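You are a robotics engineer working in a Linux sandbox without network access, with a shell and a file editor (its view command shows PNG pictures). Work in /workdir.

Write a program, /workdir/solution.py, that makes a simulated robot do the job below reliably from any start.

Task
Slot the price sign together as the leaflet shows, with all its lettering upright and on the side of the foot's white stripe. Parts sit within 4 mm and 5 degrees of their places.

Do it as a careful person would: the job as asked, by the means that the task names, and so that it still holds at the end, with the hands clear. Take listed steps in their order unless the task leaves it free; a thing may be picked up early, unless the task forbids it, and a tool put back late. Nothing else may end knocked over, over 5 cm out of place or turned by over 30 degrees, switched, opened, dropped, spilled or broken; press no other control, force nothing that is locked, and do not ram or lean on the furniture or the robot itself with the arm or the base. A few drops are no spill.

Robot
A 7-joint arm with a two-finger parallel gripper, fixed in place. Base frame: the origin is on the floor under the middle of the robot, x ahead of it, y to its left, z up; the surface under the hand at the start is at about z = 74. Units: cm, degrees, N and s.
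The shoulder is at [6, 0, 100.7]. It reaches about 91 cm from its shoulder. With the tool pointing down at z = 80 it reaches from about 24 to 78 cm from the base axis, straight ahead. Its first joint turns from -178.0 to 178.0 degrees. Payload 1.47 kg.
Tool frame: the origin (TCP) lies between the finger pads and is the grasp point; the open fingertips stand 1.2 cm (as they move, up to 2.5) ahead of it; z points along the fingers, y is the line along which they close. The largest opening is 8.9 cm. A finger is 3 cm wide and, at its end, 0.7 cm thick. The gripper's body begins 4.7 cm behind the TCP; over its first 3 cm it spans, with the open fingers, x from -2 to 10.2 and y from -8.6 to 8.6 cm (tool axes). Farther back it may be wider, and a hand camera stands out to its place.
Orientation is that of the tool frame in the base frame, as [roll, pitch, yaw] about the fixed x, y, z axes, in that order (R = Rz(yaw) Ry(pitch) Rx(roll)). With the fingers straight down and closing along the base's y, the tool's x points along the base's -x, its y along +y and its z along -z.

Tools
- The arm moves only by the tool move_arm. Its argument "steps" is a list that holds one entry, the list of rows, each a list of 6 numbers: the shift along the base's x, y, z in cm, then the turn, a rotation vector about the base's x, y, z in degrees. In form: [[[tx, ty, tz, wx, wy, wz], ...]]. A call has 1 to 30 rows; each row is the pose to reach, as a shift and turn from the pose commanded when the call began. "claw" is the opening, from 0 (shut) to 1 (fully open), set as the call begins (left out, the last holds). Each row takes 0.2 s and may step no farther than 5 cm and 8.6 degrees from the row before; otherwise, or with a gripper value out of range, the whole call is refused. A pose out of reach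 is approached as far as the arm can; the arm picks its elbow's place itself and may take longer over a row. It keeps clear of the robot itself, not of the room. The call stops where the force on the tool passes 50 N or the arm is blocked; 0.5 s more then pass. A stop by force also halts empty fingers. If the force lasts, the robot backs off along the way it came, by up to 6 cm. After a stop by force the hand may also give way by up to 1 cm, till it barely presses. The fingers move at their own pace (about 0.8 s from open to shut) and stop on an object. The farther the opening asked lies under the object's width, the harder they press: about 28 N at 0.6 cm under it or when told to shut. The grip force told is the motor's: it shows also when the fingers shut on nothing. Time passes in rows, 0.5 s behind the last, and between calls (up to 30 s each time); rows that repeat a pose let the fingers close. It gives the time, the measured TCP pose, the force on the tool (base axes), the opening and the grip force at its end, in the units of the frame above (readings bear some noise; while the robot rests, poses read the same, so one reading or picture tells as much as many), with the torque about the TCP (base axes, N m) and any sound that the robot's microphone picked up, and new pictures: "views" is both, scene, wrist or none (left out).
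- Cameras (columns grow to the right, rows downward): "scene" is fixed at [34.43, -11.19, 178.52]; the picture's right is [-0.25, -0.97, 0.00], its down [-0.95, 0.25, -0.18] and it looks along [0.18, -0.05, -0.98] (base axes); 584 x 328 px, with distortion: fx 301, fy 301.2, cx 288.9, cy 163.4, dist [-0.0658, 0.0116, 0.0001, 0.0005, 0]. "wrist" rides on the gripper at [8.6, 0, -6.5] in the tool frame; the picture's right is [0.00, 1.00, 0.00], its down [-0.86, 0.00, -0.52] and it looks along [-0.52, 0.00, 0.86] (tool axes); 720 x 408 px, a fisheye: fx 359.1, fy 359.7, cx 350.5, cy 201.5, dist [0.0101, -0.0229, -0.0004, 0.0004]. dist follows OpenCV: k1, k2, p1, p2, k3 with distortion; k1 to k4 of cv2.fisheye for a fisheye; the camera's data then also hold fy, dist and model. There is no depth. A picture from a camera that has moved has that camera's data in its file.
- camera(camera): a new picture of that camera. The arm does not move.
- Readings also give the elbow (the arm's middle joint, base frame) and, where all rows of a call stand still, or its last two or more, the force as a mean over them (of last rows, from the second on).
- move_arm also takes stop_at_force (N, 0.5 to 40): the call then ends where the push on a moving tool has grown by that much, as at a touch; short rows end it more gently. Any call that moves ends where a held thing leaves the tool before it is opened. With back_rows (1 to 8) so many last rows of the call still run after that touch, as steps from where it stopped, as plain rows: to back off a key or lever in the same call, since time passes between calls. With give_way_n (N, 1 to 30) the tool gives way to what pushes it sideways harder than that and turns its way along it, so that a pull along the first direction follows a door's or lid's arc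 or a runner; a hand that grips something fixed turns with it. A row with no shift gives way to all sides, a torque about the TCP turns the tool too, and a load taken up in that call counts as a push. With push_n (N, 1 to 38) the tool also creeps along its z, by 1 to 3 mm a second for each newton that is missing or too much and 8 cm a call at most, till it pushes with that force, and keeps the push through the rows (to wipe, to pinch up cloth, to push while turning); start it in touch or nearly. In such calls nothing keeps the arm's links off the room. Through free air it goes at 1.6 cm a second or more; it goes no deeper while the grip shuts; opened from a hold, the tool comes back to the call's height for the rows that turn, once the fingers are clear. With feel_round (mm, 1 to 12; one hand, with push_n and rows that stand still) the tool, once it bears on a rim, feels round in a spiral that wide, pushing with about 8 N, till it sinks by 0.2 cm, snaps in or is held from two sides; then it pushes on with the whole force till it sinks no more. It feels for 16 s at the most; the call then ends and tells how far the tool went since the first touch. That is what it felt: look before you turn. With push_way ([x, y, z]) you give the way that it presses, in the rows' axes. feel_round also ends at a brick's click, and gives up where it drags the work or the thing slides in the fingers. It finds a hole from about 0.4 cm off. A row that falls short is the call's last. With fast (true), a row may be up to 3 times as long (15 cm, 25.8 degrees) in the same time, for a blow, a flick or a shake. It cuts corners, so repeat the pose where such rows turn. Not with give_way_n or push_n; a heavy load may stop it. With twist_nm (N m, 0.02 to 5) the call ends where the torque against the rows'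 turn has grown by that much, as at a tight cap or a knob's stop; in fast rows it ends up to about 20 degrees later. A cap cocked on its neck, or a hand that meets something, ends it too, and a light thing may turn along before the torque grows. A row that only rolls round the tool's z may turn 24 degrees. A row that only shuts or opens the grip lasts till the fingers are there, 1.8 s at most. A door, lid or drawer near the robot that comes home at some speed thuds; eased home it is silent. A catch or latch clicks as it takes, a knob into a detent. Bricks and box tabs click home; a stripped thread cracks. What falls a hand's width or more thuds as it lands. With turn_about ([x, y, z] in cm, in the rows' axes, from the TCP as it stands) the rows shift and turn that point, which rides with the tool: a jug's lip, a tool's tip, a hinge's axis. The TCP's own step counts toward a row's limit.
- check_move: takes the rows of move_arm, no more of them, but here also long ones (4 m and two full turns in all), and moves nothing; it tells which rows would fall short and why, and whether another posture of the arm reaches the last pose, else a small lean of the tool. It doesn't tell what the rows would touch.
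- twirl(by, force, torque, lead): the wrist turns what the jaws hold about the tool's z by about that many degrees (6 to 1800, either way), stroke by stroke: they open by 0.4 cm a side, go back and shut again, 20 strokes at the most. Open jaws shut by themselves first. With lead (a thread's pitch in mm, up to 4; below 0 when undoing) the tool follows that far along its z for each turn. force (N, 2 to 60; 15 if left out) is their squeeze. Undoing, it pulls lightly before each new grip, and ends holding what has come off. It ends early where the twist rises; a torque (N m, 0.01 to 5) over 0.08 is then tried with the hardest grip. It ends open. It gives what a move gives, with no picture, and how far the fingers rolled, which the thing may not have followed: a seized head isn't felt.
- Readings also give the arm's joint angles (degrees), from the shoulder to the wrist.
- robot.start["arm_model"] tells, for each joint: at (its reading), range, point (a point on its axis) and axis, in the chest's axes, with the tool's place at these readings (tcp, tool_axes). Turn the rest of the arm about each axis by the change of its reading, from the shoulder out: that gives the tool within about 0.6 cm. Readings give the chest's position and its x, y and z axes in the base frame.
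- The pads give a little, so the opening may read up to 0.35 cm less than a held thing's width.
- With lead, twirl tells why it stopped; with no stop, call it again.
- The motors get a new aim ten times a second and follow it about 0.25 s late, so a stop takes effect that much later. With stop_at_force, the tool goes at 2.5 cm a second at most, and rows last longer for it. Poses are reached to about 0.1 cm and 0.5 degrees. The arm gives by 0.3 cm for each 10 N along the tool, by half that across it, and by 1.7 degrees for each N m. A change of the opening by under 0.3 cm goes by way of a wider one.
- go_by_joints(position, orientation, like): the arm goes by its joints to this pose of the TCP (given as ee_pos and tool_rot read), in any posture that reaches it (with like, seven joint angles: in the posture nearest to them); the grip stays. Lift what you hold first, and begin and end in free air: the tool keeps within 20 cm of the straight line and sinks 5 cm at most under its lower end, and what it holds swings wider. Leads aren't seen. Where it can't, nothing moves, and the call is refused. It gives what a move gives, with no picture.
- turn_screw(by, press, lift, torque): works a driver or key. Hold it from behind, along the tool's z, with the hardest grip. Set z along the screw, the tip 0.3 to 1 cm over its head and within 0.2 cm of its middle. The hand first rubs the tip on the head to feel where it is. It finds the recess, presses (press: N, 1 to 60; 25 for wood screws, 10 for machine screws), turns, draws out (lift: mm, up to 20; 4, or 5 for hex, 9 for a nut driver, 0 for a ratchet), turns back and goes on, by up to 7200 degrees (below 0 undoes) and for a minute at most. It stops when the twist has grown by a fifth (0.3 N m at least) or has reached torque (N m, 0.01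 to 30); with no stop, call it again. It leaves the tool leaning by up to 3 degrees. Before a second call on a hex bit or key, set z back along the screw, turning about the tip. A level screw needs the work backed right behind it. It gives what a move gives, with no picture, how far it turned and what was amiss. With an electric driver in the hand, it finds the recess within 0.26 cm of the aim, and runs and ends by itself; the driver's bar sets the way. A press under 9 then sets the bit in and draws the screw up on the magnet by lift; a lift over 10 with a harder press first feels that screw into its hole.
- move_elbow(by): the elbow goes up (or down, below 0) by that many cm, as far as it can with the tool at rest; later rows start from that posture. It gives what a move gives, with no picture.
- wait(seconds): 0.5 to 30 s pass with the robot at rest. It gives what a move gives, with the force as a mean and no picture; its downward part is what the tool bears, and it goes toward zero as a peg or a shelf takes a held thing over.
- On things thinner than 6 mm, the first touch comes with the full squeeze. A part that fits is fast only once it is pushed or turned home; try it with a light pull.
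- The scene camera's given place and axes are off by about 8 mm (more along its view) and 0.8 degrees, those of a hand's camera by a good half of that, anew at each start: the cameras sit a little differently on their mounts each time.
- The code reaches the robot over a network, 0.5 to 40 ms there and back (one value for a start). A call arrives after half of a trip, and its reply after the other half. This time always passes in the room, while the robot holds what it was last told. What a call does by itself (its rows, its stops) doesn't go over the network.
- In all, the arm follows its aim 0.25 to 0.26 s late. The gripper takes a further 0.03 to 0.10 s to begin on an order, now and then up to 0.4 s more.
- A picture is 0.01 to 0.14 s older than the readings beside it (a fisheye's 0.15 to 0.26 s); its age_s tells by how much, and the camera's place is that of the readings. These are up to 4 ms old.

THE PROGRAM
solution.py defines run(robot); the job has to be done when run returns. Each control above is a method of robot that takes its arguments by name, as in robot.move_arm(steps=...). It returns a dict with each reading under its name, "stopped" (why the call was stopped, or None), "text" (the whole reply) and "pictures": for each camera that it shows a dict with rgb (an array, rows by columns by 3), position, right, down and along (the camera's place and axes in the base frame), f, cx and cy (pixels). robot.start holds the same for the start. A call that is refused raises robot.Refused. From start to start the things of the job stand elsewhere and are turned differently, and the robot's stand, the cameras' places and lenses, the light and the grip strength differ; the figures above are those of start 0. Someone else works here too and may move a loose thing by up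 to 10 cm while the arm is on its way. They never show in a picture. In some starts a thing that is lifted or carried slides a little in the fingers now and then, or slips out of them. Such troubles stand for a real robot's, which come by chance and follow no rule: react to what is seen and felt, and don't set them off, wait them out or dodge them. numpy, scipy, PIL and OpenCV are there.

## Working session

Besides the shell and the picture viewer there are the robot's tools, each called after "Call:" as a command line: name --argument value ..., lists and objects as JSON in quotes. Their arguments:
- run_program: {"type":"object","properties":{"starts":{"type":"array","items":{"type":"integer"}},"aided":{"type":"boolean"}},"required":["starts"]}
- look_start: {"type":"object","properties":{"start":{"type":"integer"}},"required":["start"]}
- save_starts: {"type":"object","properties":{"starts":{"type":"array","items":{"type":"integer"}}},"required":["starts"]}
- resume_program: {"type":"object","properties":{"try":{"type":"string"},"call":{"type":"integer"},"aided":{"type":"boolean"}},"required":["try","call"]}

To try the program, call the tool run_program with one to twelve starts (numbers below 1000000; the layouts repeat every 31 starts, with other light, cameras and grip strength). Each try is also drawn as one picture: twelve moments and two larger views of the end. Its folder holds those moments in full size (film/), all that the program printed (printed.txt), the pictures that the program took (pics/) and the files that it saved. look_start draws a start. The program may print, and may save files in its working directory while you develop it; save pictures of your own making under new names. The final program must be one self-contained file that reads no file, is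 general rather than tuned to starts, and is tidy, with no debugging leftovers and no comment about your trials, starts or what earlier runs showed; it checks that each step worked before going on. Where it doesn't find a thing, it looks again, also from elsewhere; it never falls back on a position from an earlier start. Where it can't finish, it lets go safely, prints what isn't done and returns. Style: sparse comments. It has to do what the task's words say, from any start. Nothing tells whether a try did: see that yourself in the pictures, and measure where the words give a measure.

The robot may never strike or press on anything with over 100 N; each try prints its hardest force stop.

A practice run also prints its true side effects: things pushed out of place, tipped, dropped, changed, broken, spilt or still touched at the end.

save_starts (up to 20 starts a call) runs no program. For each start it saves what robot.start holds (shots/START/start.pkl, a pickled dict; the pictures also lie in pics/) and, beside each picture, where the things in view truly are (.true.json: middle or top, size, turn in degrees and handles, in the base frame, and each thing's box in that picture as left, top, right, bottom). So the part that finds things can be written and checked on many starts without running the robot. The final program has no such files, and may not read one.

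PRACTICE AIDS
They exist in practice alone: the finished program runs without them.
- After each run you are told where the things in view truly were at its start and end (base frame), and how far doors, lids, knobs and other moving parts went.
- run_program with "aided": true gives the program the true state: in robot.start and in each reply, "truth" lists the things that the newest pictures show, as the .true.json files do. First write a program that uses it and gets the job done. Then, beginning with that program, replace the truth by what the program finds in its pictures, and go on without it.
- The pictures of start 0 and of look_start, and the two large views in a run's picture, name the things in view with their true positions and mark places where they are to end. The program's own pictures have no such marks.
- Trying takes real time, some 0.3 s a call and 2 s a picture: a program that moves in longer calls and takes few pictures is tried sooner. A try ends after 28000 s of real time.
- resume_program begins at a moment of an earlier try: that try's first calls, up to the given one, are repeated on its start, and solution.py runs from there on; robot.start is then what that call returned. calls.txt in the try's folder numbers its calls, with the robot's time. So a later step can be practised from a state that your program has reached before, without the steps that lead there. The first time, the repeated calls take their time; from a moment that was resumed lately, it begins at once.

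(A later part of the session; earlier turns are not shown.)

```bash
cd /workdir; cat src/g_job.py
```

```text
WIDE = 8.9
TOURS = (
    (((60, 14, 118), 0, 31), ((58, -34, 118), 0, 31), ((55, -36, 106), -90, 0), ((50, 10, 106), 70, 0)),
    (((44, 20, 112), 30, 35), ((64, -10, 112), 0, 31), ((42, -40, 112), -40, 35), ((40, -8, 114), -70, 20)),
    (((56, 0, 124), -90, 31), ((52, -46, 114), -20, 25), ((52, 28, 114), 40, 25)),
)
SETBACKS_PER_STEP, SETBACKS_IN_ALL = 7, 24


class Job:
    def __init__(self, robot):
        self.camera = Camera()
        self.arm, self.scene = Arm(robot, self.camera), Scene(self.camera)
        self.planner = Planner(self.arm, self.scene)
        self.held = self.hold = self.seen_hold = self.width = None
        self.faults = set()
        slats = [([slat], shift(BAYS[slat.kind], 0, FOOT.half[2] + (2 * (i // 2) + 1) * slat.shape.half[2]))
                 for i, slat in enumerate(self.scene.slats)]
        self.steps = [(self.scene.uprights, shift(x, 0, FOOT.half[2] + UPRIGHT.half[2])) for x in MORTISES]
        self.steps += slats + [([self.scene.header], shift(z=FOOT.half[2] + 2 * UPRIGHT.half[2] + HEADER.half[2]))]

    @property
    def steps_left(self):
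        return [(parts, place) for parts, place in self.steps if not any(part.place is place for part in parts)]

    # Looking

    @property
    def screens(self):
        return [(self.arm.tool @ self.hold, half) for half in self.held.shape.boxes[:2]] if self.held else []

    def look_from(self, position, heading, lean):
        tool = turn("z", heading + 180) @ turn("y", lean) @ DOWN
        tool = self.arm.within_reach(placed(tool, position - tool[:3, :3] @ EYE[:3, 3]), 3)
        if self.scene.free is not None:
            tool = self.arm.within_reach(shift(z=max(0.0, 0.5 - self.arm.headroom(tool))) @ tool, 3)
        joints = self.arm.posture(tool)[0]
        return [] if joints is None else [self.arm.travel(tool, joints, WIDE, look=True)]

    def look_at(self, point, azimuths, slant, distance):
        tool, joints = self.planner.viewpoint(point, azimuths, slant, distance)
        return [] if tool is None else [self.arm.travel(tool, joints, None if self.held else WIDE, look=True)]

    def look_round(self, point):
        return [view for side, slant in ((90, 32), (0, 32), (-90, 32), (180, 20))
                for view in self.look_at(point, heading_of(point) + side + np.array([0, -25, 25]), slant, 28)]

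    def outlooks(self):
        """Sets of views: of the table, of what the sign hides, and of the table from other sides."""
        for tour in TOURS:
            yield [view for stop in tour for view in self.look_from(*stop)]
            if tour is TOURS[0] and self.scene.seated and self.scene.foot.pose is not None:
                yield self.look_round(self.scene.foot.pose[:3, 3] + [0, 0, 4])

    def survey(self):
        """Look round till every part is found."""
        scene = self.scene
        lost = [part for part in scene.parts if part.place is None]
        for count, views in enumerate(filter(None, self.outlooks())):
            if scene.free is None:
                scene.get_bearings(views)
            lost = scene.update(views, lost)
            if scene.free is None and scene.foot.pose is not None:
                above = [min(scene.foot.pose[0, 3], 66), scene.foot.pose[1, 3], self.camera.table + 21]
                scene.calibrate(views + self.look_from(above, 70, 31) + self.look_from(above, -70, 31), (0.6, 0.3))
                lost = scene.update(views, lost)
                scene.chart_table(views)
            scene.read_facings(views)
            for part in lost:
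                if scene.free is not None and part.loose and (part.last_pose is not None or count > 1):
                    self.track_down(part, views)
            note('survey', [(p.name[:8], None if p.pose is None else (p.pose[:3, 3], round(heading_of(p.pose[:2, 0])))) for p in scene.parts])
            note('mount', self.camera.mount[:3, 3], turn_between(ALONE, self.camera.mount), self.camera.table)
            lost = [part for part in lost if part.pose is None]
            if all(part.kind == "rest" for part in lost):
                return
        if scene.foot.pose is None:
            raise Trouble("the foot is not to be found")

    def track_down(self, part, views):
        """Look closely wherever these views show the lost part's colour."""
        scene = self.scene
        for point in Traces(views, part.shape.colour, scene.known, scene.free).places(part):
            note('trace of', part.name, point)
            close = self.look_round(point)
            if len(close) > 1:
                scene.find_any_way(part, close, point)
            if part.pose is not None:
                return scene.read_facings(close)

    def insist_on(self, part, views):
        if not self.scene.confirm(part, views):
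            self.scene.put(part, None)
            raise Trouble(f"the {part.name} is no longer where it was")

    def read_facing(self, part):
        for aside, way in itertools.product((0, 35), (0, 180)):
            if part.facing_known or abs(part.pose[2, 1]) > 0.7:
                return
            front = heading_of(part.pose[:2, 1] * np.sign(part.pose[:2, 1] @ part.pose[:2, 3]))
            views = self.look_at(part.pose[:3, 3], [front + way + aside, front + way - aside - 15], 38, 26)
            if views:
                self.insist_on(part, views)
                self.scene.read_facings(views)

    def see_held(self, view, hold):
        """Fit the held part, which may have slid between the pads."""
        best, boxes = None, self.scene.boxes()
        for x, z in sorted(grid(np.arange(-1.5, 2.1, 0.25), np.arange(0, 2.3, 0.25)), key=norm):
            fit = Fit([(self.held.shape, ALONE)], view.tool @ shift(x, 0, z) @ hold, [view],
                      (0.3, 0.15, 0.3, 0.3, 0.2, 0.3), 0, boxes, view.tool)
            best = fit if best is None or fit.match > best.match + 0.1 else best
            if best.match > 0.75:
                break
        note('held', self.held.name, (inv(view.tool) @ best.pose - hold)[:3, 3], f'{best.seen:.0f} {best.match:.2f} {best.tint:.2f}')
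        return placed(hold, apply(inv(view.tool), best.pose[:3, 3])) if best.match > 0.6 and best.seen > 25 else hold

    def check_hold(self, view):
        """Follow the held part if it has slid in the fingers."""
        if abs(self.arm.opening - self.width) > 0.35:
            raise Trouble(f"the {self.held.name} has slipped")
        slid = (self.see_held(view, self.seen_hold) - self.seen_hold)[:3, 3] * [1, 0, 1]
        slid *= norm(slid) > 0.2 if self.held.kind == "upright" else abs(slid) > [0.35, 0, 0.2]
        if slid.any(): note('SLID', slid)
        self.hold, self.seen_hold = shift(*slid) @ self.hold, shift(*slid) @ self.seen_hold
        self.arm.load = apply(self.hold, self.held.shape.corners)

    def find_sign(self):
        foot, before = self.scene.foot, self.scene.foot.pose
        views = self.look_at(before[:3, 3], range(0, 360, 45), 15, 40)
        if not views or self.scene.update(views, [foot], self.screens):
            self.scene.put(foot, before)
            raise Trouble("the foot is no longer where it was")

    # Taking and putting

    def approach(self, part, goals):
        """Plan a grip and check the part from above it, again if the part has moved. None if there is no grip."""
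        arm = self.arm
        for _ in range(3):
            plan, planned = self.planner.plan(part, goals), part.pose
            if plan is None:
                break
            note('plan', part.name, round(plan.cost, 2), plan.grip.pose[:3, 2], plan.grip.pose[:3, 3], turn_between(ALONE, plan.rock), plan.opening, plan.joints)
            tool = part.pose @ plan.rock @ plan.grip.pose
            back, up = (0, 8) if tool[2, 2] > -0.85 else (7, 19) if part.kind == "header" else (0, 6.5)
            lookout = arm.within_reach(shift(*tool[:2, 0] * back, up) @ tool, min(2.0, arm.slack(tool)))
            view = arm.travel(lookout, plan.joints, plan.opening, look=True)
            if view.pose[2, 2] > -0.5 or not self.scene.confirm(part, [view]):
                self.insist_on(part, self.look_round(part.pose[:3, 3]))
                arm.travel(lookout, plan.joints, plan.opening)
            distance, angle = apart(planned, part.pose)
            note('hover', part.pose[:3, 3] - planned[:3, 3], angle)
            if distance < 0.5 and angle < 3:
                break
        return plan

    def take(self, part, goals):
        """Pick the part up with a hold that suits one of the goals; False if there is no such hold."""
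        arm = self.arm
        for _ in range(2):
            plan = self.approach(part, goals)
            if plan is None:
                return False
            pose = part.pose @ plan.rock
            tool, up = pose @ plan.grip.pose, pose[:3, :3] @ part.pose[2, :3]
            above = arm.within_reach(shift(*4 * up) @ tool, 0.3)
            arm.ease(above)
            if arm.feel(arm.aim @ inv(above) @ tool, 4) and apart(arm.tool, tool)[0] > 0.25:
                self.planner.failures.append(tool)
                arm.move(above)
                raise Trouble(f"the fingers met something on the way to the {part.name}")
            view = arm.grip(0, look=True)
            excess = arm.opening - plan.grip.width
            if abs(excess) < (0.1 if part.kind == "upright" else 0.15 + 0.03 * plan.grip.width):
                self.held, self.width, part.pose, self.planner.failures = part, arm.opening, None, []
                self.hold = self.squared(inv(arm.tool) @ pose)
                self.seen_hold = self.see_held(view, self.hold)
                arm.load = apply(self.hold, part.shape.corners)
                self.set_ceiling()
                arm.slide(1.5 * up, pace=1)
                return True
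            arm.grip(plan.opening)
            arm.move(above)
            if part.kind != "upright" or abs(excess) > 0.3:
                break
            # Only its width tells which of an upright's faces is up.
            part.pose = part.pose @ turn("z", 90)
        self.planner.failures.append(tool)
        raise Trouble(f"the fingers did not get the {part.name} squarely")

    @staticmethod
    def squared(hold):
        """The hold as the closed pads force it: centred between them and flat against them."""
        axis = hold[:3, abs(hold[1, :3]).argmax()]
        hold = spin(np.degrees(np.cross(axis, [0, np.sign(axis[1]), 0]))) @ hold
        return shift(y=-hold[1, 3]) @ hold

    def set_ceiling(self):
        tops = [apply(part.pose, part.shape.corners)[:, 2].max() for part in self.scene.known]
        self.arm.ceiling = max([TABLE + CLUTTER] + [top + 2.5 for top in tops])

    def lookout(self, goal, joints):
        """A pose beside the socket's mouth from which the held part doesn't hide the sign."""
        arm = self.arm
        tool = arm.within_reach(shift(z=goal.depth + 3) @ goal.pose @ inv(self.hold), 0.5)
        ways = [-tool[:2, 2]] if self.held.kind == "upright" else [goal.pose[:2, 1], -goal.pose[:2, 1]]
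        for way in sorted(ways, key=lambda way: way @ tool[:2, 3]) if goal.foot else ():
            path = [shift(*way / norm(way) * step) @ tool for step in (3, 5.5, 8)]
            if (arm.slack(path[-1]) > 0.5 and arm.follow(joints, path + arm.ladder(path[-1])) is not None
                    and arm.depth_at_back(*arm.outline(path[-1])) < 0
                    and all(gap_to(*arm.outline(pose), self.scene.boxes()) > 0.8 for pose in path)):
                return path[-1]
        return tool

    def sight(self, goals, again):
        """Go to the easiest of the goals and check the hold and the sign from beside it."""
        arm, scene = self.arm, self.scene
        for attempt in range(2):
            _, goal, joints = self.planner.choose_goal(self.held, goals, inv(self.hold), self.width)
            if goal is None:
                raise Trouble(f"the {self.held.name} can't be brought to its place")
            lookout = self.lookout(goal, joints)
            if again and not attempt and apart(arm.tool, lookout)[0] < 15 and apart(arm.tool, lookout)[1] < 30:
                view = arm.move(placed(lookout, [*arm.aim[:2, 3], lookout[2, 3]]), lookout, look=True)
            else:
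                view = arm.travel(lookout, joints, look=True)
            self.check_hold(view)
            if not goal.foot:
                break
            fit = scene.fit(scene.foot, [view], 0.3, screens=self.screens)
            note('sign', fit.change, f'{fit.seen:.0f} {fit.match:.2f} {fit.tint:.2f}')
            if fit.good and (again or attempt or apart(scene.foot.pose, fit.pose)[0] > 0.25):
                scene.put(scene.foot, fit.pose)
            if fit.good or attempt:
                break
            self.find_sign()
        return goal

    def put(self, goals):
        """Carry the held part to the easiest of the goals, lower it in and let go."""
        step = 0.22 if self.held.kind in BAYS else 0.4
        for attempt, (x, y) in enumerate([(0, 0), (0, 0), (0, 1), (0, -1), (1, 0), (-1, 0)]):
            goal = self.sight(goals, attempt > 0)
            try:
                if self.lower(goal._replace(place=shift(x * step, y * step) @ goal.place)):
                    return self.let_go(goal)
            except Trouble:
                # What slips out over its socket may well have slid home.
                if goal.foot and "left the tool" in (self.arm.stopped or ""):
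                    return self.let_go(goal)
                raise
        raise Trouble(f"the {self.held.name} would not go in")

    def lower(self, goal):
        """Feel the held part down into its socket; False, and raised again, if it stays on the rim or misses."""
        arm, seat = self.arm, goal.pose @ inv(self.hold)
        above, short = shift(z=goal.depth + 0.6) @ seat, stop_short(self.held, goal, seat)
        caught = goal.depth - TENON - 1 if goal.foot and self.held.kind in BAYS else 1.2
        weight, height, halts = arm.force[2], goal.depth + 0.6, []
        arm.ease(above)
        while height > -1 and len(halts) < 6 and not (len(halts) > 2 and halts[-3] - halts[-1] < 0.04):
            if goal.depth and height > goal.depth + 0.2:
                arm.slide((0, 0, -1.3), guard=3.5, pace=0.25)
            elif height > short + 1.2:
                arm.slide((0, 0, short + 0.7 - height), guard=4, pace=0.35)
            else:
                arm.slide((0, 0, (short or -1.2) - height), guard=5 if goal.foot else 2.5, pace=0.3, rest=2 * bool(short))
            height = arm.tool[2, 3] - seat[2, 3]
            note('lower', arm.tool[:3, 3] - seat[:3, 3], arm.force, bool(arm.stopped))
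            if height < short + 0.25 and (arm.stopped or short):
                return True
            if arm.stopped:
                halts.append(height)
                arm.slide((0, 0, -0.3), rest=3)
                note('  push', arm.force)
                arm.slide((*np.clip(arm.force[:2] * 0.05, -0.15, 0.15), 0.15), rest=1)
        if height > caught:
            self.check_hold(arm.move(arm.aim, look=True))
            height = (arm.tool @ self.hold - goal.pose)[2, 3]
        if -1 < height < caught:
            return True
        arm.slide((0, 0, 0.9), pace=0.5, rest=4)
        if arm.force[2] < weight - 2:
            note('WEDGED', arm.force)
            arm.slide((0, 0, -0.9), pace=0.3)
            return True
        arm.slide((0, 0, above[2, 3] + 1 - arm.aim[2, 3]))
        return False

    def let_go(self, goal):
        arm, part = self.arm, self.held
        arm.grip(min(8.8, self.width + (1.2 if part.kind in BAYS and goal.foot else 2.4)))
        self.held, arm.load = None, np.zeros((0, 3))
        self.scene.put(part, goal.pose)
        self.set_ceiling()
        arm.slide((0, 0, 4), pace=1.5)

    def set_aside(self, part, spots):
        if not self.take(part, spots):
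            raise Trouble(f"the {part.name} is out of reach")
        self.put(spots)

    def free_hand(self):
        """Set down whatever is still in the hand."""
        arm, part = self.arm, self.held
        if not part:
            return
        arm.grip(0)
        if arm.opening < 0.3:
            self.held, arm.load = None, np.zeros((0, 3))
            return
        self.width, hand = arm.opening, inv(self.hold)
        spots = (spot for attitudes in stages(part) for spot in self.planner.spots(part, arm.tool, attitudes))
        spots = first(16, (spot for spot in spots if self.planner.goal_cost(part, spot, hand, self.width) < 3))
        goal = self.sight(spots + [Goal(part.last_pose)], False)
        arm.move(shift(z=-1.5) @ goal.pose @ inv(self.hold), guard=3, pace=0.4)
        self.let_go(Goal(placed(goal.pose, apply(arm.tool, self.hold[:3, 3]))))

    def shove(self, part):
        """Push a part that the fingers can't get round to a freer place, and find it again."""
        arm, push = self.arm, self.planner.shove(part)
        if push is None:
            raise Trouble(f"the {part.name} is out of reach")
        tool, step = push
        note('shove', part.name, tool[:3, 3], tool[:3, 2], step)
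        arm.travel(shift(z=3) @ tool, opening=0)
        if not arm.feel(tool, 3, pace=0.4) or apart(arm.tool, tool)[0] < 0.4:
            arm.feel(shift(*step) @ arm.aim, 5 if part.kind != "header" else 9, pace=0.5)
            arm.slide(-0.5 * step / norm(step))
        arm.slide((0, 0, 3), pace=1.5)
        part.pose, part.last_pose = None, shift(*step) @ part.pose
        self.survey()

    # The foot

    def sign_cost(self, pose):
        """How awkward the steps that are left would be with the foot at this pose."""
        worst, foot = 0, Part("foot", FOOT, "foot", pose)
        for (part, *_), place in self.steps_left[::-1]:
            usual = [grip for grip in grips(part) if grip.seats and grip.cost < 2 and suits(part, part.shape.at_rest, grip)]
            holds = self.planner.holds(part, seat_goals(part, foot, place), usual)
            worst = max(worst, min([grip.cost for grip in holds], default=np.inf))
            if worst == np.inf:
                break
        return worst

    def hook(self, foot, side):
        """The tool with a finger corner at the mouth of each of the two close mortises."""
        return foot @ shift(BAYS["price"], 0, FOOT.half[2]) @ hand_at(side, 45, 0, 0) @ shift(1.5, 0, -finger_reach(6.7))

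    def foot_moves(self, boxes):
        """Poses to which the foot can be drawn with nothing in its way, the nearest first."""
        foot = self.scene.foot.pose
        toward = heading_of(self.arm.shoulder - foot[:3, 3])
        rim = FOOT.edges[FOOT.edges[:, 0, 2] == FOOT.half[2], 0][::2] * [1, 1, 0]
        least = min(1.2, gap_to(apply(foot, rim), 0, boxes) - 0.3)
        moves = grid(np.arange(2.0, 24, 1.5), (0, -25, 25, -50, 50, -85, 85, 180), (0, -12, 12, -25, 25))
        for distance, way, yaw in sorted(moves, key=lambda move: move[0] + abs(move[2]) / 5):
            step = (turn("z", toward + way) @ shift(distance))[:3, 3]
            path = [shift(*step * k) @ foot @ turn("z", yaw * k) for k in (0.25, 0.5, 0.75, 1)]
            if (self.arm.slack(path[-1] @ shift(7.75, 0, 24) @ DOWN) > -3
                    and self.planner.on_free_table(apply(path[-1], rim * 0.8))
                    and all(gap_to(apply(pose, rim), least, boxes) > 0 for pose in path)):
                yield path[-1]

    def better_foot_pose(self, boxes):
        for pose in self.foot_moves(boxes):
            way = pose[:3, 3] - self.scene.foot.pose[:3, 3]
            if self.sign_cost(shift(*-1.5 * way / norm(way)) @ pose) < 0.2 and self.sign_cost(pose) < 0.2:
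                return pose
        return None

    def draw_foot(self, target):
        scene, arm, foot = self.scene, self.arm, self.scene.foot
        note('drag to', target[:3, 3], heading_of(target[:2, 0]))
        before, boxes = foot.pose, scene.boxes(foot)
        side = min((90, -90), key=lambda side: sum(
            self.planner.awkwardness(self.hook(pose, side), 2, 6.7, boxes) + arm.posture(self.hook(pose, side))[1]
            for pose in (before, target)))
        view = arm.travel(arm.within_reach(shift(z=12) @ self.hook(before, side), 1), opening=6.7, look=True)
        if not scene.confirm(foot, [view]) or apart(before, foot.pose)[0] > 1:
            raise Trouble("the foot is no longer where it was")
        above = shift(z=0.8) @ self.hook(foot.pose, side)
        arm.ease(above)
        arm.slide((0, 0, -2.2), guard=3, pace=0.4)
        if arm.stopped and arm.tool[2, 3] < above[2, 3] - 1.3:
            arm.grip(5.7)
            grasp = arm.aim
            arm.move(target @ inv(foot.pose) @ arm.aim, guard=20, pace=0.6)
            scene.put(foot, arm.tool @ inv(grasp) @ foot.pose)
            arm.grip(6.7)
        arm.slide((0, 0, 3))
        self.find_sign()

    def make_foot_handy(self):
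        """Draw the empty foot to where the arm can reach every place on it."""
        scene = self.scene
        for _ in range(4):
            if self.sign_cost(scene.foot.pose) < 0.6:
                return
            target = self.better_foot_pose(scene.boxes(scene.foot))
            if target is not None:
                self.draw_foot(target)
                continue
            target = self.better_foot_pose(scene.boxes(scene.foot, scene.header))
            if target is None:
                return
            spots = self.planner.spots(scene.header, scene.header.pose, [ALONE], [(target, FOOT.half + 2)])
            self.set_aside(scene.header, first(40, spots))

    # The steps

    def fetch(self, parts, place):
        """End with one of these parts in the hand, held so that it can go to its place."""
        scene, planner = self.scene, self.planner
        goals = seat_goals(parts[0], scene.foot, place)

        def effort(part):
            plan, gap = planner.plan(part, goals), scene.gap(part, scene.foot)
            return gap > 0.5, (plan.cost if plan else 99) + gap / 10

        for _ in range(7):
            loose = [part for part in parts if part.loose and part.pose is not None]
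            if not loose:
                raise Trouble(f"the {parts[0].name} is not to be found")
            part = min(loose, key=effort) if loose[1:] else loose[0]
            self.read_facing(part)
            if part.facing_known and self.take(part, goals):
                return goals
            move = planner.staging(part, goals) or planner.clearing(part)
            if move:
                self.set_aside(*move)
            else:
                self.shove(part)
        raise Trouble(f"the {parts[0].name} can't be taken the right way round")

    def install(self):
        if not self.scene.seated:
            if all(self.scene.gap(part, self.scene.foot) > 0.5 for part in self.scene.known if part.kind == "upright"):
                self.make_foot_handy()
            # From the far mortise to the near one, so that no upright stands in the way of the next.
            toward = apply(inv(self.scene.foot.pose), self.arm.shoulder)[0]
            self.steps[:3] = sorted(self.steps[:3], key=lambda step: step[1][0, 3] * toward)
        parts, place = self.steps_left[0]
        goals = self.fetch(parts, place)
        part = self.held
        self.put(goals)
        part.place, part.checked = place, False
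        self.scene.put(self.scene.foot, self.scene.foot.pose)

    def press(self, part, seen):
        """Press the part down with shut fingers; an upright is first pinched straight by its tenon."""
        arm, foot, pinch = self.arm, self.scene.foot.pose, part.kind == "upright"
        top = placed(foot, [*part.pose[:2, 3], seen[2, 3] + part.shape.half[2] + 0.5])
        across = 90 * (pinch and abs(seen[:3, 2] @ foot[:3, 0]) > abs(seen[:3, 2] @ foot[:3, 1]))
        tools = [top @ hand_at(across + heading, lean, 0, finger_drop(0, lean))
                 for lean in ((0,) if part.kind in BAYS else (0, 25)) for heading in (0, 180)]
        lift = shift(z=arm.ceiling - top[2, 3])
        options = [(*arm.posture(lift @ tool), tool) for tool in tools if arm.depth_at_back(*arm.outline(tool)) < 0]
        joints, _, tool = min(options, key=lambda option: option[1], default=(None, 0, None))
        note('press', part.name, across, joints)
        if joints is None:
            return
        arm.travel(lift @ tool, joints, 4 * pinch)
        if not arm.feel(tool, 5, pace=0.35):
            arm.grip(0)
            arm.feel(shift(z=-3) @ tool, 8, pace=0.3)
            arm.grip(4 * pinch)
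        arm.move(lift @ tool, pace=1.5)

    def mend(self, part):
        """Look closely at a doubtful part and press it home. A new one that is well out of place is loose again."""
        scene = self.scene
        for presses_left in (2, 1, 0):
            views = self.look_round(part.pose[:3, 3])
            if not scene.confirm(scene.foot, views):
                raise Trouble("the foot is no longer where it was")
            misfit, seen = scene.misfit(part, views)
            note('MEND', part.name, misfit)
            if misfit < 1 or seen is None or not presses_left:
                break
            self.press(part, seen)
        if misfit > 2.5 and not part.checked:
            part.place, part.pose = None, seen
            raise Trouble(f"the {part.name} is not in its place")
        if misfit > 1 and not part.checked:
            self.faults.add(part)

    def check(self):
        """See that the newest part sits home and that the uprights still stand straight."""
        scene, foot, views = self.scene, self.scene.foot, []
        doubtful = [part for part in scene.seated if not part.checked or part.kind == "upright" and self.steps_left]
        for slant, asides in ((40, (0, -25, 25)), (28, (-45, 45))):
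            if doubtful:
                azimuths = heading_of(foot.pose[:2, 1]) + grid((0, 180), asides).sum(1)
                views += self.look_at(apply(foot.pose, np.array([0, 0, 8.0])), azimuths, slant, 32)
                if scene.confirm(foot, views):
                    note('foot', foot.pose[:3, 3], round(heading_of(foot.pose[:2, 0]), 1))
                    doubtful = [part for part in doubtful if scene.misfit(part, views)[0] > 0.8]
        for part in doubtful:
            self.mend(part)
        for part in scene.seated:
            part.checked = True

    def run(self):
        setbacks, unsure = [], True
        while self.steps_left or not self.scene.header.checked:
            try:
                if unsure:
                    self.free_hand()
                    self.survey()
                    unsure = False
                if all(part.checked for part in self.scene.seated):
                    self.install()
                else:
                    self.check()
            except (Trouble, self.arm.robot.Refused) as trouble:
                note(">> Trouble:", trouble)
                unsure = True
                setbacks.append(sum(part.checked for part in self.scene.seated))
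                if setbacks.count(setbacks[-1]) > SETBACKS_PER_STEP or len(setbacks) > SETBACKS_IN_ALL:
                    return self.give_up(trouble)
        for part in self.faults:
            print(f"Not done: the {part.name} may not sit fully home.")

    def give_up(self, trouble):
        for action in (self.free_hand, self.free_hand, self.arm.rise):
            with contextlib.suppress(Trouble, self.arm.robot.Refused):
                action()
        missing = [parts[0].name for parts, _ in self.steps_left]
        print(f"Not done: {trouble}. Missing from the sign: {', '.join(missing) or 'nothing, but it is unchecked'}.")


def run(robot):
    Job(robot).run()
```

```bash
cd /workdir; cat src/e_scene.py; cat dev/show.py dev/lib.py
```

```text
LETTERED = ("name", "price", "header")


class Part:
    """A loose part has a pose; one that sits in the sign also has a place, its pose on the foot."""

    def __init__(self, name, shape, kind, pose=None):
        self.name, self.shape, self.kind = name, shape, kind
        self.pose, self.last_pose, self.place = pose, None, None
        self.lettering, self.facing_known, self.checked = None, False, False

    @property
    def loose(self):
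        return self.place is None and self.kind not in ("foot", "rest")

    @property
    def boxes(self):
        return [] if self.pose is None else [(self.pose, half) for half in self.shape.boxes[:2]]


class Scene:
    def __init__(self, camera):
        self.camera = camera
        self.foot, self.header = Part("foot", FOOT, "foot"), Part("header", HEADER, "header")
        self.uprights = [Part("upright", UPRIGHT, "upright") for _ in MORTISES]
        self.slats = [Part(f"{colour} {kind} slat", Shape(colour, half, 0.2), kind)
                      for colour in ROWS for kind, half in SLAT_HALVES.items()]
        self.rests = {kind: Part(f"{kind} slat rest", shape, "rest") for kind, shape in RESTS.items()}
        self.parts = [self.foot, *self.slats, *self.rests.values(), self.header, *self.uprights]
        self.free, self.random = None, np.random.default_rng(0)

    @property
    def seated(self):
        return [part for part in self.parts if part.place is not None]

    @property
    def known(self):
        return [part for part in self.parts if part.pose is not None]

    def boxes(self, *without):
        return [box for part in self.parts if part not in without for box in part.boxes]

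    @staticmethod
    def gap(part, other):
        return gap_to(apply(part.pose, part.shape.edges[:, 0]), 0, other.boxes)

    def put(self, part, pose):
        part.pose, part.last_pose = pose, part.last_pose if pose is None else pose
        if part is self.foot:
            for other in self.seated:
                other.pose = None if pose is None else pose @ other.place

    def fit(self, part, views, reach, pose=None, screens=()):
        """Fit a loose part near the given or the known pose; the foot with what sits on it, unless that is askew."""
        pose, own = part.pose if pose is None else pose, [(part.shape, ALONE)]
        riders = self.seated if part is self.foot else []
        boxes = self.boxes(part, *riders) + list(screens)
        fit = Fit(own + [(rider.shape, rider.place) for rider in riders], pose, views, ON_TABLE, reach, boxes)
        if riders and fit.match < 0.7:
            boxes += [(pose @ rider.place, rider.shape.half + [0.3, 0.3, 0]) for rider in riders]
            alone = Fit(own, pose, views, ON_TABLE, reach, boxes)
            if alone.good and alone.match > 0.7 and alone.seen > 60:
                return alone
        return fit

    def confirm(self, part, views, screens=()):
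        for reach in (0.4, 1.2):
            fit = self.fit(part, views, reach, screens=screens)
            if fit.good:
                self.put(part, fit.pose)
                return True
        return False

    def glimpses(self, part, pose, views, reach):
        """The edges of a part in each view that shows it, however badly the views agree."""
        freedom = (2, 2, 2 if reach > 0.5 else 0.05, 0, 0, 3)
        fits = [Fit([(part.shape, ALONE)], pose, [view], freedom, reach, self.boxes(part)) for view in views]
        return [fit.found[0] for fit in fits if fit.good]

    def calibrate(self, views, reaches):
        for reach in reaches:
            sightings = [(part, self.glimpses(part, part.pose, views, reach)) for part in self.known
                         if part.kind != "rest"]
            calibrate(self.camera, [(part, edges) for part, edges in sightings if edges])

    def get_bearings(self, views):
        """Learn the camera's colour cast from the table and its mount from the foot."""
        points = grid(np.arange(36.0, 78), np.arange(-55.0, 12), [TABLE])
        tones = np.vstack([view.sample(view.tones(), view.project(points[view.sees(points)])) for view in views])
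        self.camera.cast = np.median(tones[tones[:, 0] < np.percentile(tones[:, 0], 60)], 0)

        def support(pose):
            return sum(edges["weight"].sum() for edges in self.glimpses(self.foot, pose, views, 1.5))

        self.foot.pose = max((fit.pose for fit in self.candidates(self.foot, views)), key=support, default=None)
        self.calibrate(views, (1.5, 1.0, 0.6))
        self.foot.pose = None

    def chart_table(self, views):
        """Mark the table that is free of other things, and where these begin at its back."""
        chart = footprint_map(views, "table", [self.camera.table], [(pose, half + 0.5) for pose, half in self.boxes()])
        taken = cv2.medianBlur(np.uint8(chart < 0.25), 3)
        blank_out(chart, self.boxes(), 2.5, 1.0)
        self.free = cv2.erode(np.uint8(chart > 0.5) & 1 - taken, np.ones((5, 5), np.uint8)) > 0
        solid = cv2.morphologyEx(taken, cv2.MORPH_OPEN, np.ones((5, 5), np.uint8)) & (AREA_X > 72)[:, None]
        front = np.where(solid, AREA_X[:, None], 86.5).min(0).clip(73, 86.5)
        self.camera.back = cv2.erode(front[None], np.ones((1, 11), np.uint8))[0] - 0.5

    def update(self, views, parts, screens=()):
        """Confirm these parts, and search for those that may be taken to rest in the usual way. Returns the lost."""
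        lost = [part for part in parts if part.pose is None or not self.confirm(part, views, screens)]
        for part in lost:
            self.put(part, None)
        for part in lost + lost:
            if part.pose is None and (part.last_pose is None or part.kind in ("foot", "rest")):
                self.find(part, views)
        return [part for part in lost if part.pose is None]

    def candidates(self, part, views):
        table, others = self.camera.table, self.boxes(part)
        if part.kind == "rest":
            for slat, slot in itertools.product(self.slats, (-1, 0, 1)):
                if part is self.rests[slat.kind] and slat.pose is not None and slat.place is None:
                    pose = slat.pose @ shift(y=slot * SLOT_PITCH)
                    yield self.fit(part, views, 0.3, placed(pose, [*pose[:2, 3], table + part.shape.half[2]]))
        elif part.kind == "foot" and self.seated:
            for found, way in itertools.product(search(views, FOOT, table, others), (ALONE, ABOUT)):
                yield self.fit(part, views, 1.2, found.pose @ way)
        else:
            yield from search(views, part.shape, table + (SLOT_FLOOR if part.kind in BAYS else 0), others)
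            for slat, slot in itertools.product(self.slats, (-2, -1, 1, 2)):
                if slat.kind == part.kind and slat.pose is not None and slat.place is None:
                    yield self.fit(part, views, 0.3, slat.pose @ shift(y=slot * SLOT_PITCH))

    def find(self, part, views):
        fit = max(self.candidates(part, views), key=lambda fit: fit.merit, default=None)
        if fit is None or not fit.good:
            return
        pose = fit.pose
        if part is self.foot and not self.seated:
            pose = min((pose, pose @ ABOUT), key=lambda way: self.hole_tone(way, views))
        self.put(part, pose)
        part.facing_known = part.kind not in LETTERED

    def hole_tone(self, foot, views):
        """Brightness where the middle mortise would be, against the wood beside it."""
        points = apply(foot, grid([MORTISES[1]], (0, -2, 2), [FOOT.half[2]]))
        tones = [view.sample(view.tones(), view.project(points))[:, 2] for view in views if view.sees(points).all()]
        return np.mean([tone[0] - tone[1:].mean() for tone in tones] or [0])

    def find_any_way(self, part, views, point):
        """Search near the point for a part that may lie or lean in any way."""
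        shape, boxes = part.shape, self.boxes(part)
        traces, fits = Traces(views, shape.colour, self.known, self.free), []
        for _ in range(4):
            guess = traces.guess(shape, point, self.random) @ shape.lengthwise
            for roll in (0, 45, 90, 135) if shape.colour == "wood" else (0,):
                pose = guess @ turn("z", roll) @ inv(shape.lengthwise)
                for reach in (1.0, 0.5):
                    fit = Fit([(shape, ALONE)], pose, views, ANY_WAY, reach, boxes)
                    pose = fit.pose
                fits += [fit] * bool(fit.good)
            if any(fit.match > 0.8 for fit in fits):
                break
        if not fits:
            return
        fit = max(fits, key=lambda fit: fit.match)
        axis = fit.pose[:3, abs(fit.pose[2, :3]).argmax()]
        flat = spin(np.degrees(np.cross(axis, [0, 0, np.sign(axis[2])]))) @ fit.pose
        flat = placed(flat, [*fit.pose[:2, 3], self.camera.table + (abs(flat[2, :3]) * shape.boxes).sum(1).max()])
        lying = self.fit(part, views, 0.4, flat)
        note('any way', part.name, fit.pose[:3, 3], fit.pose[2, :3], f'{fit.match:.2f} lying {lying.match:.2f}', len(fits))
        if apart(flat, fit.pose)[0] < 0.35 and apart(flat, fit.pose)[1] < 8 and lying.match > fit.match - 0.07:
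            fit = lying
        if fit.match > 0.57:
            self.put(part, fit.pose)
            part.facing_known = part.kind not in LETTERED

    def read_facings(self, views):
        """Tell front from back by the lettering, and up from down by how that looked when it was first read."""
        for part in self.known:
            if part.facing_known:
                continue
            faces = [[see_face(view, part.shape, part.pose @ way, self.boxes(part)) for view in views] for way in (ALONE, ABOUT)]
            front, back = [max((face.contrast for face in side if face), default=0) for side in faces]
            if max(front, back) < 0.33 or abs(front - back) < 0.15:
                continue
            pose = part.pose @ (ALONE if front > back else ABOUT)
            patch = max(filter(None, faces[int(front < back)]), key=lambda face: face.sharpness).patch
            if part.lettering is None:
                part.lettering = patch
            else:
                note('read', part.name, resemblance(patch, part.lettering), resemblance(patch[::-1, ::-1], part.lettering))
                if resemblance(patch[::-1, ::-1], part.lettering) > resemblance(patch, part.lettering) + 0.06 * pose[2, 2]:
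                    pose = pose @ DOWN
            self.put(part, pose)
            part.facing_known = True

    def misfit(self, part, views):
        """How many tolerances the part is from its place in the sign, and its pose; inf if it isn't seen near there."""
        base = shift(z=-part.shape.half[2])
        rise = 0.03 if part.checked else 2
        freedom = (0.2, 0.03, rise, 0.5, 3, 0.3) if part.kind in BAYS else (0.03, 0.03, rise, 3, 3, 1)
        for reach in (0.3, 1.0):
            fit = Fit([(part.shape, inv(base))], part.pose @ base, views, freedom, reach, self.boxes(part), self.foot.pose)
            note('inspect', part.name, fit.change, f'{fit.seen:.0f} {fit.match:.2f} {fit.tint:.2f}')
            if fit.good:
                pose = fit.pose @ inv(base)
                distance, angle = apart(pose, part.pose)
                lean = np.degrees(norm(pose[:2, 2])) if part.kind == "upright" else 0
                return max(distance / 0.4, angle / 5, lean / 2), pose
        return np.inf, None
from lib import *
d=sys.argv[1]; L=loadlog('../runs/'+d); ims=[]
for n in map(int,sys.argv[2].split(',')):
    im=L[n][2]['pictures']['wrist']['rgb'][...,::-1].copy(); cv2.putText(im,str(n),(5,25),0,.8,(0,255,255),2); ims.append(im)
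mont(ims,2,'../v/a.png',float(sys.argv[3]) if len(sys.argv)>3 else 1)
import glob,pickle,sys,os
exec(''.join(open(f).read() for f in sorted(glob.glob('/workdir/src/[a-y]*.py'))))
np.set_printoptions(precision=2,suppress=True,linewidth=170)
def oldviews(d,cam):
    out=[]
    for s in pickle.load(open(d+'/shots.pkl','rb')):
        T=shift(*s['p']); T[:3,:3]=s['R']; out.append(View(cam,s['pic'],T,s['w']))
    return out
def yawof(T): return np.degrees(np.arctan2(T[1,0],T[0,0]))
def draw(v,fits,scale=1):
    im=cv2.resize(np.clip(v.rgb,0,255).astype('u1')[...,::-1],None,fx=scale,fy=scale,interpolation=cv2.INTER_CUBIC).copy()
    for fit in fits:
        for f in fit.found:
            if f['view'] is not v: continue
            m,_,P=misses(f,fit.pose)
            for u,mm,w in zip(v.project(P),m,f['weight']):
                cv2.circle(im,tuple(int(k) for k in np.round((u+.5)*scale-.5)),0 if scale<2 else 1,(0,255,0) if abs(mm)<1 and w>0 else (255,0,255),-1)
    return im
from mont import mont
def loadlog(d):
    log=pickle.load(open(d+'/log.pkl','rb'))
    for _,_,r in log:
        if isinstance(r,dict):
            for p in (r.get('pictures') or {}).values():
                if isinstance(p['rgb'],bytes): p['rgb']=cv2.imdecode(np.frombuffer(p['rgb'],'u1'),1)
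    return log
def toolof(r):
    T=shift(*r['ee_pos']); T[:3,:3]=Rotation.from_euler('xyz',r['tool_rot'],degrees=True).as_matrix(); return T
def logviews(d,cam,start=False):
    out=[]
    for n,(name,kw,r) in enumerate(loadlog(d)):
        if isinstance(r,dict) and 'wrist' in (r.get('pictures') or {}) and 'ee_pos' in r and (start or n):
            v=View(cam,r['pictures']['wrist'],toolof(r),r['gripper_width']); v.n=n; out.append(v)
    return out
def note(*a): print(*a)
def calib(run):
    """camera + scene after the first survey, cached"""
    f=f'../runs/{run}/calib.pkl'
    cam=Camera(); V=logviews('../runs/'+run,cam); sc=Scene(cam)
    if os.path.exists(f):
        d=pickle.load(open(f,'rb')); cam.__dict__.update(d[0])
        for p,(pose,k) in zip(sc.parts,d[1]): p.pose,p.facing_known=pose,k
        sc.free=d[2]
    else:
        v=V[:4]; sc.get_bearings(v); lost=sc.update(v,list(sc.parts)); sc.calibrate(V[:6],(0.6,0.3)); sc.update(v,lost); sc.chart_table(v); sc.read_facings(v)
        pickle.dump((cam.__dict__,[(p.pose,p.facing_known) for p in sc.parts],sc.free),open(f,'wb'))
    return cam,sc,{v.n:v for v in V}
def seat(sc,n,foot=None):
    """mark the first n steps as done"""
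    if foot is not None: sc.foot.pose=shift(*foot[:3])@turn('z',foot[3])
    slats=[shift(BAYS[s.kind],0,1.4+(2*(i//2)+1)*2.3) for i,s in enumerate(sc.slats)]
    for p,pl in list(zip(sc.uprights+sc.slats,[shift(x,0,8.4) for x in MORTISES]+slats))[:n]: p.place=pl; p.checked=True
    sc.put(sc.foot,sc.foot.pose)
def lastfoot(run,line):
    import re
    L=open(f'../runs/{run}/trace.txt').read().split('\n')[:line]
    m=re.match(r'foot \[(.*?)\] (.*)',[l for l in L if l.startswith('foot [')][-1]); return [*map(float,m[1].split()),float(m[2])]
```

```bash
cd /workdir; ls runs | tail -14; sed -n 660,720p runs/023_start21/trace.txt | cut -c1-230
```

```text
022_start7
022_start8
023_start10
023_start16
023_start17
023_start18
023_start20
023_start21
023_start22
023_start23
023_start25
023_start27
023_start29
023_start30
   #465 1165.1 go_b [46.0, -16.54, 98.32] [-180.0, -11.2, 2.7] [-23, -14, -1, 132, 6, 52, -30] F [0.3, -0.1, 0.1] w 8.89   
   #466 1166.2 move [46.01, -16.51, 98.32] [179.9, -11.2, 2.9] [-23, -14, -1, 132, 5, 52, -30] F [-0.03, 0.02, -0.03] w 8.89 PIC  
any way header [ 46.81 -25.    75.42] [-0.  1.  0.] 0.88 lying 0.88 1
read header 0.906792 0.26465774
survey [('foot', (array([ 66.41, -15.78,  75.39]), -95)), ('blue nam', (array([ 66.72, -12.05,  79.09]), -95)), ('blue pri', (array([ 65.75, -23.51,  79.09]), -95)), ('red name', (array([ 66.71, -12.05,  83.69]), -95)), ('red pric
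mount [-0.01 -0.34 -0.82] [-0.62  0.03 -0.39] 73.90460459130485
plan header 2.99 [-0.71  0.71 -0.  ] [ 0.7 -1.6  0. ] [0. 0. 0.] 6.9000000000000075 [ -70.7    69.13   54.33   71.13  -25.86  100.47 -139.5 ]
   #467 1191.2 go_b [50.5, -15.46, 99.97] [-159.0, -2.8, 67.8] [-44, 19, 28, 87, -4, 95, -83] F [0.1, 0.4, 0.3] w 8.89   
   #468 1193.0 go_b [47.06, -25.41, 97.79] [179.8, -45.1, 122.5] [-68, 55, 59, 57, -15, 122, -135] F [0.1, 0.7, -1.2] w 8.89   
   #469 1194.7 move [47.31, -25.52, 84.99] [180.0, -45.1, 122.3] [-70, 61, 55, 69, -20, 107, -138] F [0.17, -0.1, -0.24] w 6.9 PIC  
hover [-0.06  0.05  0.  ] 0.03717324085833625
   #470 1196.7 move [47.14, -25.55, 81.06] [180.0, -45.1, 122.3] [-71, 65, 55, 71, -23, 103, -139] F [0.0, -1.3, 0.2] w 6.9   
   #471 1198.9 move [47.09, -25.45, 76.97] [180.0, -45.1, 122.3] [-70, 68, 53, 71, -24, 100, -140] F [0.1, 1.2, 1.1] w 6.9   
   #472 1200.2 move [47.07, -25.45, 76.97] [180.0, -45.1, 122.3] [-70, 68, 53, 71, -24, 100, -140] F [0.01, -0.32, 0.22] w 4.54 PIC  
held header [ 0.09  0.04 -0.09] 67 1.00 0.83
   #473 1201.2 move [47.03, -25.53, 78.44] [180.0, -45.1, 122.3] [-70, 66, 53, 71, -24, 101, -139] F [1.1, 0.1, -2.9] w 4.54   
   #474 1203.7 move [46.61, -25.17, 98.99] [-179.9, -45.1, 122.2] [-68, 54, 59, 57, -14, 123, -135] F [-0.3, 0.2, -2.2] w 4.54   
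   #475 1205.4 go_b [43.94, -20.67, 108.57] [-140.2, 3.5, 79.2] [-39, 29, 27, 62, -20, 130, -96] F [-0.2, -0.1, -1.6] w 4.43   
   #476 1206.6 go_b [44.73, -21.32, 111.35] [-150.2, 29.8, 61.4] [-22, 25, 9, 62, -26, 128, -75] F [1.0, 0.2, -3.6] w 4.43   
   #477 1207.8 go_b [47.43, -23.18, 110.6] [-179.8, 44.7, 30.2] [-7, 25, -6, 66, -30, 118, -52] F [0.2, -0.5, -3.1] w 4.43   
   #478 1209.7 move [47.42, -23.18, 91.56] [-179.6, 44.7, 30.3] [-9, 28, -5, 92, -27, 93, -38] F [0.09, -0.01, -3.27] w 4.43 PIC  
held header [-0.03 -0.04  0.03] 56 0.93 0.95
   #479 1211.8 move [47.37, -23.26, 89.09] [179.9, 45.0, 29.9] [-9, 30, -5, 93, -27, 90, -37] F [1.2, 1.0, -2.4] w 4.43   
   #480 1213.1 move [47.46, -23.19, 88.47] [-180.0, 45.0, 29.9] [-9, 30, -5, 93, -27, 90, -36] F [0.5, -0.1, -2.4] w 4.43  stopped in row 4: the force on the tool changed by as much a 
lower [ 0.1   0.03 -0.02] [ 0.5 -0.1 -2.4] True
   #481 1214.4 move [47.46, -23.19, 88.47] [-180.0, 45.0, 29.9] [-9, 30, -5, 93, -27, 90, -36] F [-0.12, -0.23, -0.44] w 6.97   
   #482 1215.5 move [47.36, -23.2, 92.56] [179.9, 45.0, 29.9] [-9, 27, -5, 91, -27, 94, -39] F [0.0, 0.9, 0.3] w 6.97   
plan header 2.64 [-0.71  0.   -0.71] [0.7  0.   2.42] [0. 0. 0.] 5.4 [-38.46  45.53  -2.68  67.64  16.12 109.75  18.42]
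   #483 1231.1 move [47.35, -23.25, 108.12] [179.9, 44.8, 29.9] [-7, 24, -7, 72, -30, 114, -50] F [0.0, -0.2, 0.5] w 5.34   
   #484 1232.5 go_b [43.13, -22.37, 108.53] [179.6, 37.4, -17.6] [-23, 26, -5, 63, -6, 127, -13] F [0.0, -0.5, 0.5] w 5.34   
   #485 1234.0 go_b [43.21, -23.56, 107.87] [179.6, 44.9, -60.2] [-40, 32, -2, 57, 18, 132, 24] F [0.1, 0.9, -0.1] w 5.34   
   #486 1235.0 move [44.72, -24.3, 104.62] [179.9, 45.5, -59.8] [-39, 36, -2, 57, 18, 129, 23] F [-0.2, -0.3, 3.3] w 5.34 PIC stopped in row 3: the force on the tool passed its limit at  
>> Trouble: the arm was stopped: stopped in row 3: the force on the tool passed its limit at 50 N (the readings are from after the stop); the commanded pose is now the measured one
   #487 1235.9 move [43.33, -23.33, 108.04] [-180.0, 45.3, -59.7] [-39, 32, -2, 57, 18, 132, 24] F [-0.8, 0.2, -0.1] w 8.89   
   #488 1237.5 go_b [54.87, -9.51, 107.99] [178.1, 7.1, -38.3] [-10, 10, -1, 84, 1, 92, 26] F [0.6, -0.5, 0.0] w 8.89   
   #489 1239.2 go_b [55.96, 13.99, 108.05] [179.9, -31.0, 0.1] [20, -13, -1, 123, -15, 40, 27] F [-0.6, 0.5, -0.2] w 8.89   
   #490 1240.3 move [55.97, 13.95, 108.03] [180.0, -30.9, 0.0] [20, -13, -1, 123, -15, 40, 27] F [0.12, -0.05, 0.06] w 8.89 PIC  
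   #491 1242.8 go_b [53.97, -34.1, 107.97] [-179.9, -30.8, 0.1] [-29, 3, -13, 103, 26, 52, -54] F [-0.2, 0.1, 0.3] w 8.89   
   #492 1244.0 move [54.02, -34.01, 107.99] [180.0, -30.8, 0.1] [-29, 3, -13, 103, 26, 52, -54] F [-0.2, 0.24, 0.47] w 8.89 PIC  
   #493 1247.0 go_b [55.02, -27.38, 106.17] [-179.8, 0.3, -89.9] [-23, 17, -7, 79, 2, 83, 59] F [0.1, 0.5, -0.4] w 8.89   
   #494 1248.2 move [55.03, -27.38, 106.17] [-179.8, 0.3, -89.9] [-23, 17, -7, 79, 2, 83, 59] F [0.27, -0.05, 0.21] w 8.89 PIC  
   #495 1251.5 go_b [47.11, 1.94, 106.14] [179.9, -0.1, 69.9] [3, -13, 0, 115, 0, 77, -67] F [-0.2, 0.3, -0.2] w 8.89   
   #496 1252.6 move [47.14, 1.91, 106.14] [179.9, -0.1, 69.8] [3, -13, -1, 115, 0, 77, -66] F [0.07, 0.11, 0.09] w 8.89 PIC  
survey [('foot', (array([ 66.42, -15.77,  75.39]), -95)), ('blue nam', (array([ 66.73, -12.03,  79.09]), -95)), ('blue pri', (array([ 65.76, -23.49,  79.09]), -95)), ('red name', (array([ 66.72, -12.03,  83.69]), -95)), ('red pric
mount [-0.01 -0.34 -0.82] [-0.62  0.03 -0.39] 73.90460459130485
plan header 2.68 [-0.71  0.   -0.71] [0.7  0.   2.42] [0. 0. 0.] 5.4 [-38.65  45.29  -2.84  68.12  17.1  109.24  19.53]
   #497 1275.0 go_b [43.59, -23.69, 107.92] [-179.9, 44.9, -61.5] [-39, 32, -3, 57, 19, 131, 25] F [-0.3, 0.4, 0.8] w 8.89   
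   #498 1276.5 move [47.59, -26.1, 96.48] [-179.9, 44.9, -61.6] [-38, 43, -3, 58, 18, 120, 22] F [0.02, -0.3, -0.64] w 5.35 PIC  
   #499 1277.7 move [43.59, -23.53, 107.75] [-180.0, 44.7, -61.7] [-39, 32, -3, 58, 19, 131, 25] F [-0.3, 0.0, 0.2] w 8.89   
   #500 1279.4 go_b [45.99, -31.05, 106.98] [179.8, 1.2, -92.6] [-33, 6, -5, 92, 1, 82, 53] F [0.4, -0.2, -0.3] w 8.89   
   #501 1280.6 move [45.99, -31.05, 106.95] [179.8, 1.1, -92.5] [-33, 6, -5, 92, 1, 82, 53] F [0.18, 0.06, 0.29] w 8.89 PIC  
   #502 1285.0 go_b [39.06, -23.57, 107.01] [180.0, 1.2, 177.6] [-33, -15, -2, 115, 0, 78, 146] F [-0.2, -0.5, -0.5] w 8.89   
   #503 1286.1 move [39.08, -23.6, 107.02] [-180.0, 1.2, 177.7] [-33, -15, -2, 115, 0, 78, 146] F [-0.07, -0.04, 0.02] w 8.89 PIC  
   #504 1292.3 go_b [46.58, -16.75, 107.01] [179.8, 0.9, 87.6] [-17, -8, -4, 109, -1, 78, -108] F [0.2, -0.1, 0.4] w 8.89   
   #505 1293.5 move [46.57, -16.76, 107.02] [179.8, 0.9, 87.5] [-17, -8, -4, 109, -1, 78, -108] F [0.02, -0.13, 0.04] w 8.89 PIC  
   #506 1295.8 go_b [48.62, -24.06, 106.38] [180.0, -11.0, -2.3] [-25, -6, -6, 110, 5, 66, -30] F [-0.3, 0.5, 0.2] w 8.89   
   #507 1297.0 move [48.61, -24.03, 106.22] [180.0, -11.0, -2.2] [-25, -6, -6, 110, 5, 65, -30] F [-0.21, -0.09, -0.27] w 8.89 PIC  
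   #508 1299.4 go_b [43.56, -23.71, 107.87] [179.9, 44.9, -61.8] [-38, 32, -5, 57, 20, 131, 25] F [-0.3, 0.4, 0.4] w 8.89   
   #509 1300.5 move [47.46, -25.76, 96.61] [-180.0, 44.9, -61.7] [-37, 42, -5, 59, 19, 120, 22] F [0.3, 0.0, -0.7] w 5.38   
hover [-0.03 -0.06  0.  ] 1.074596357591551
   #510 1302.4 move [47.41, -26.05, 92.63] [180.0, 44.9, -60.7] [-37, 44, -5, 63, 18, 115, 19] F [-0.2, 0.4, 0.2] w 5.38   
```

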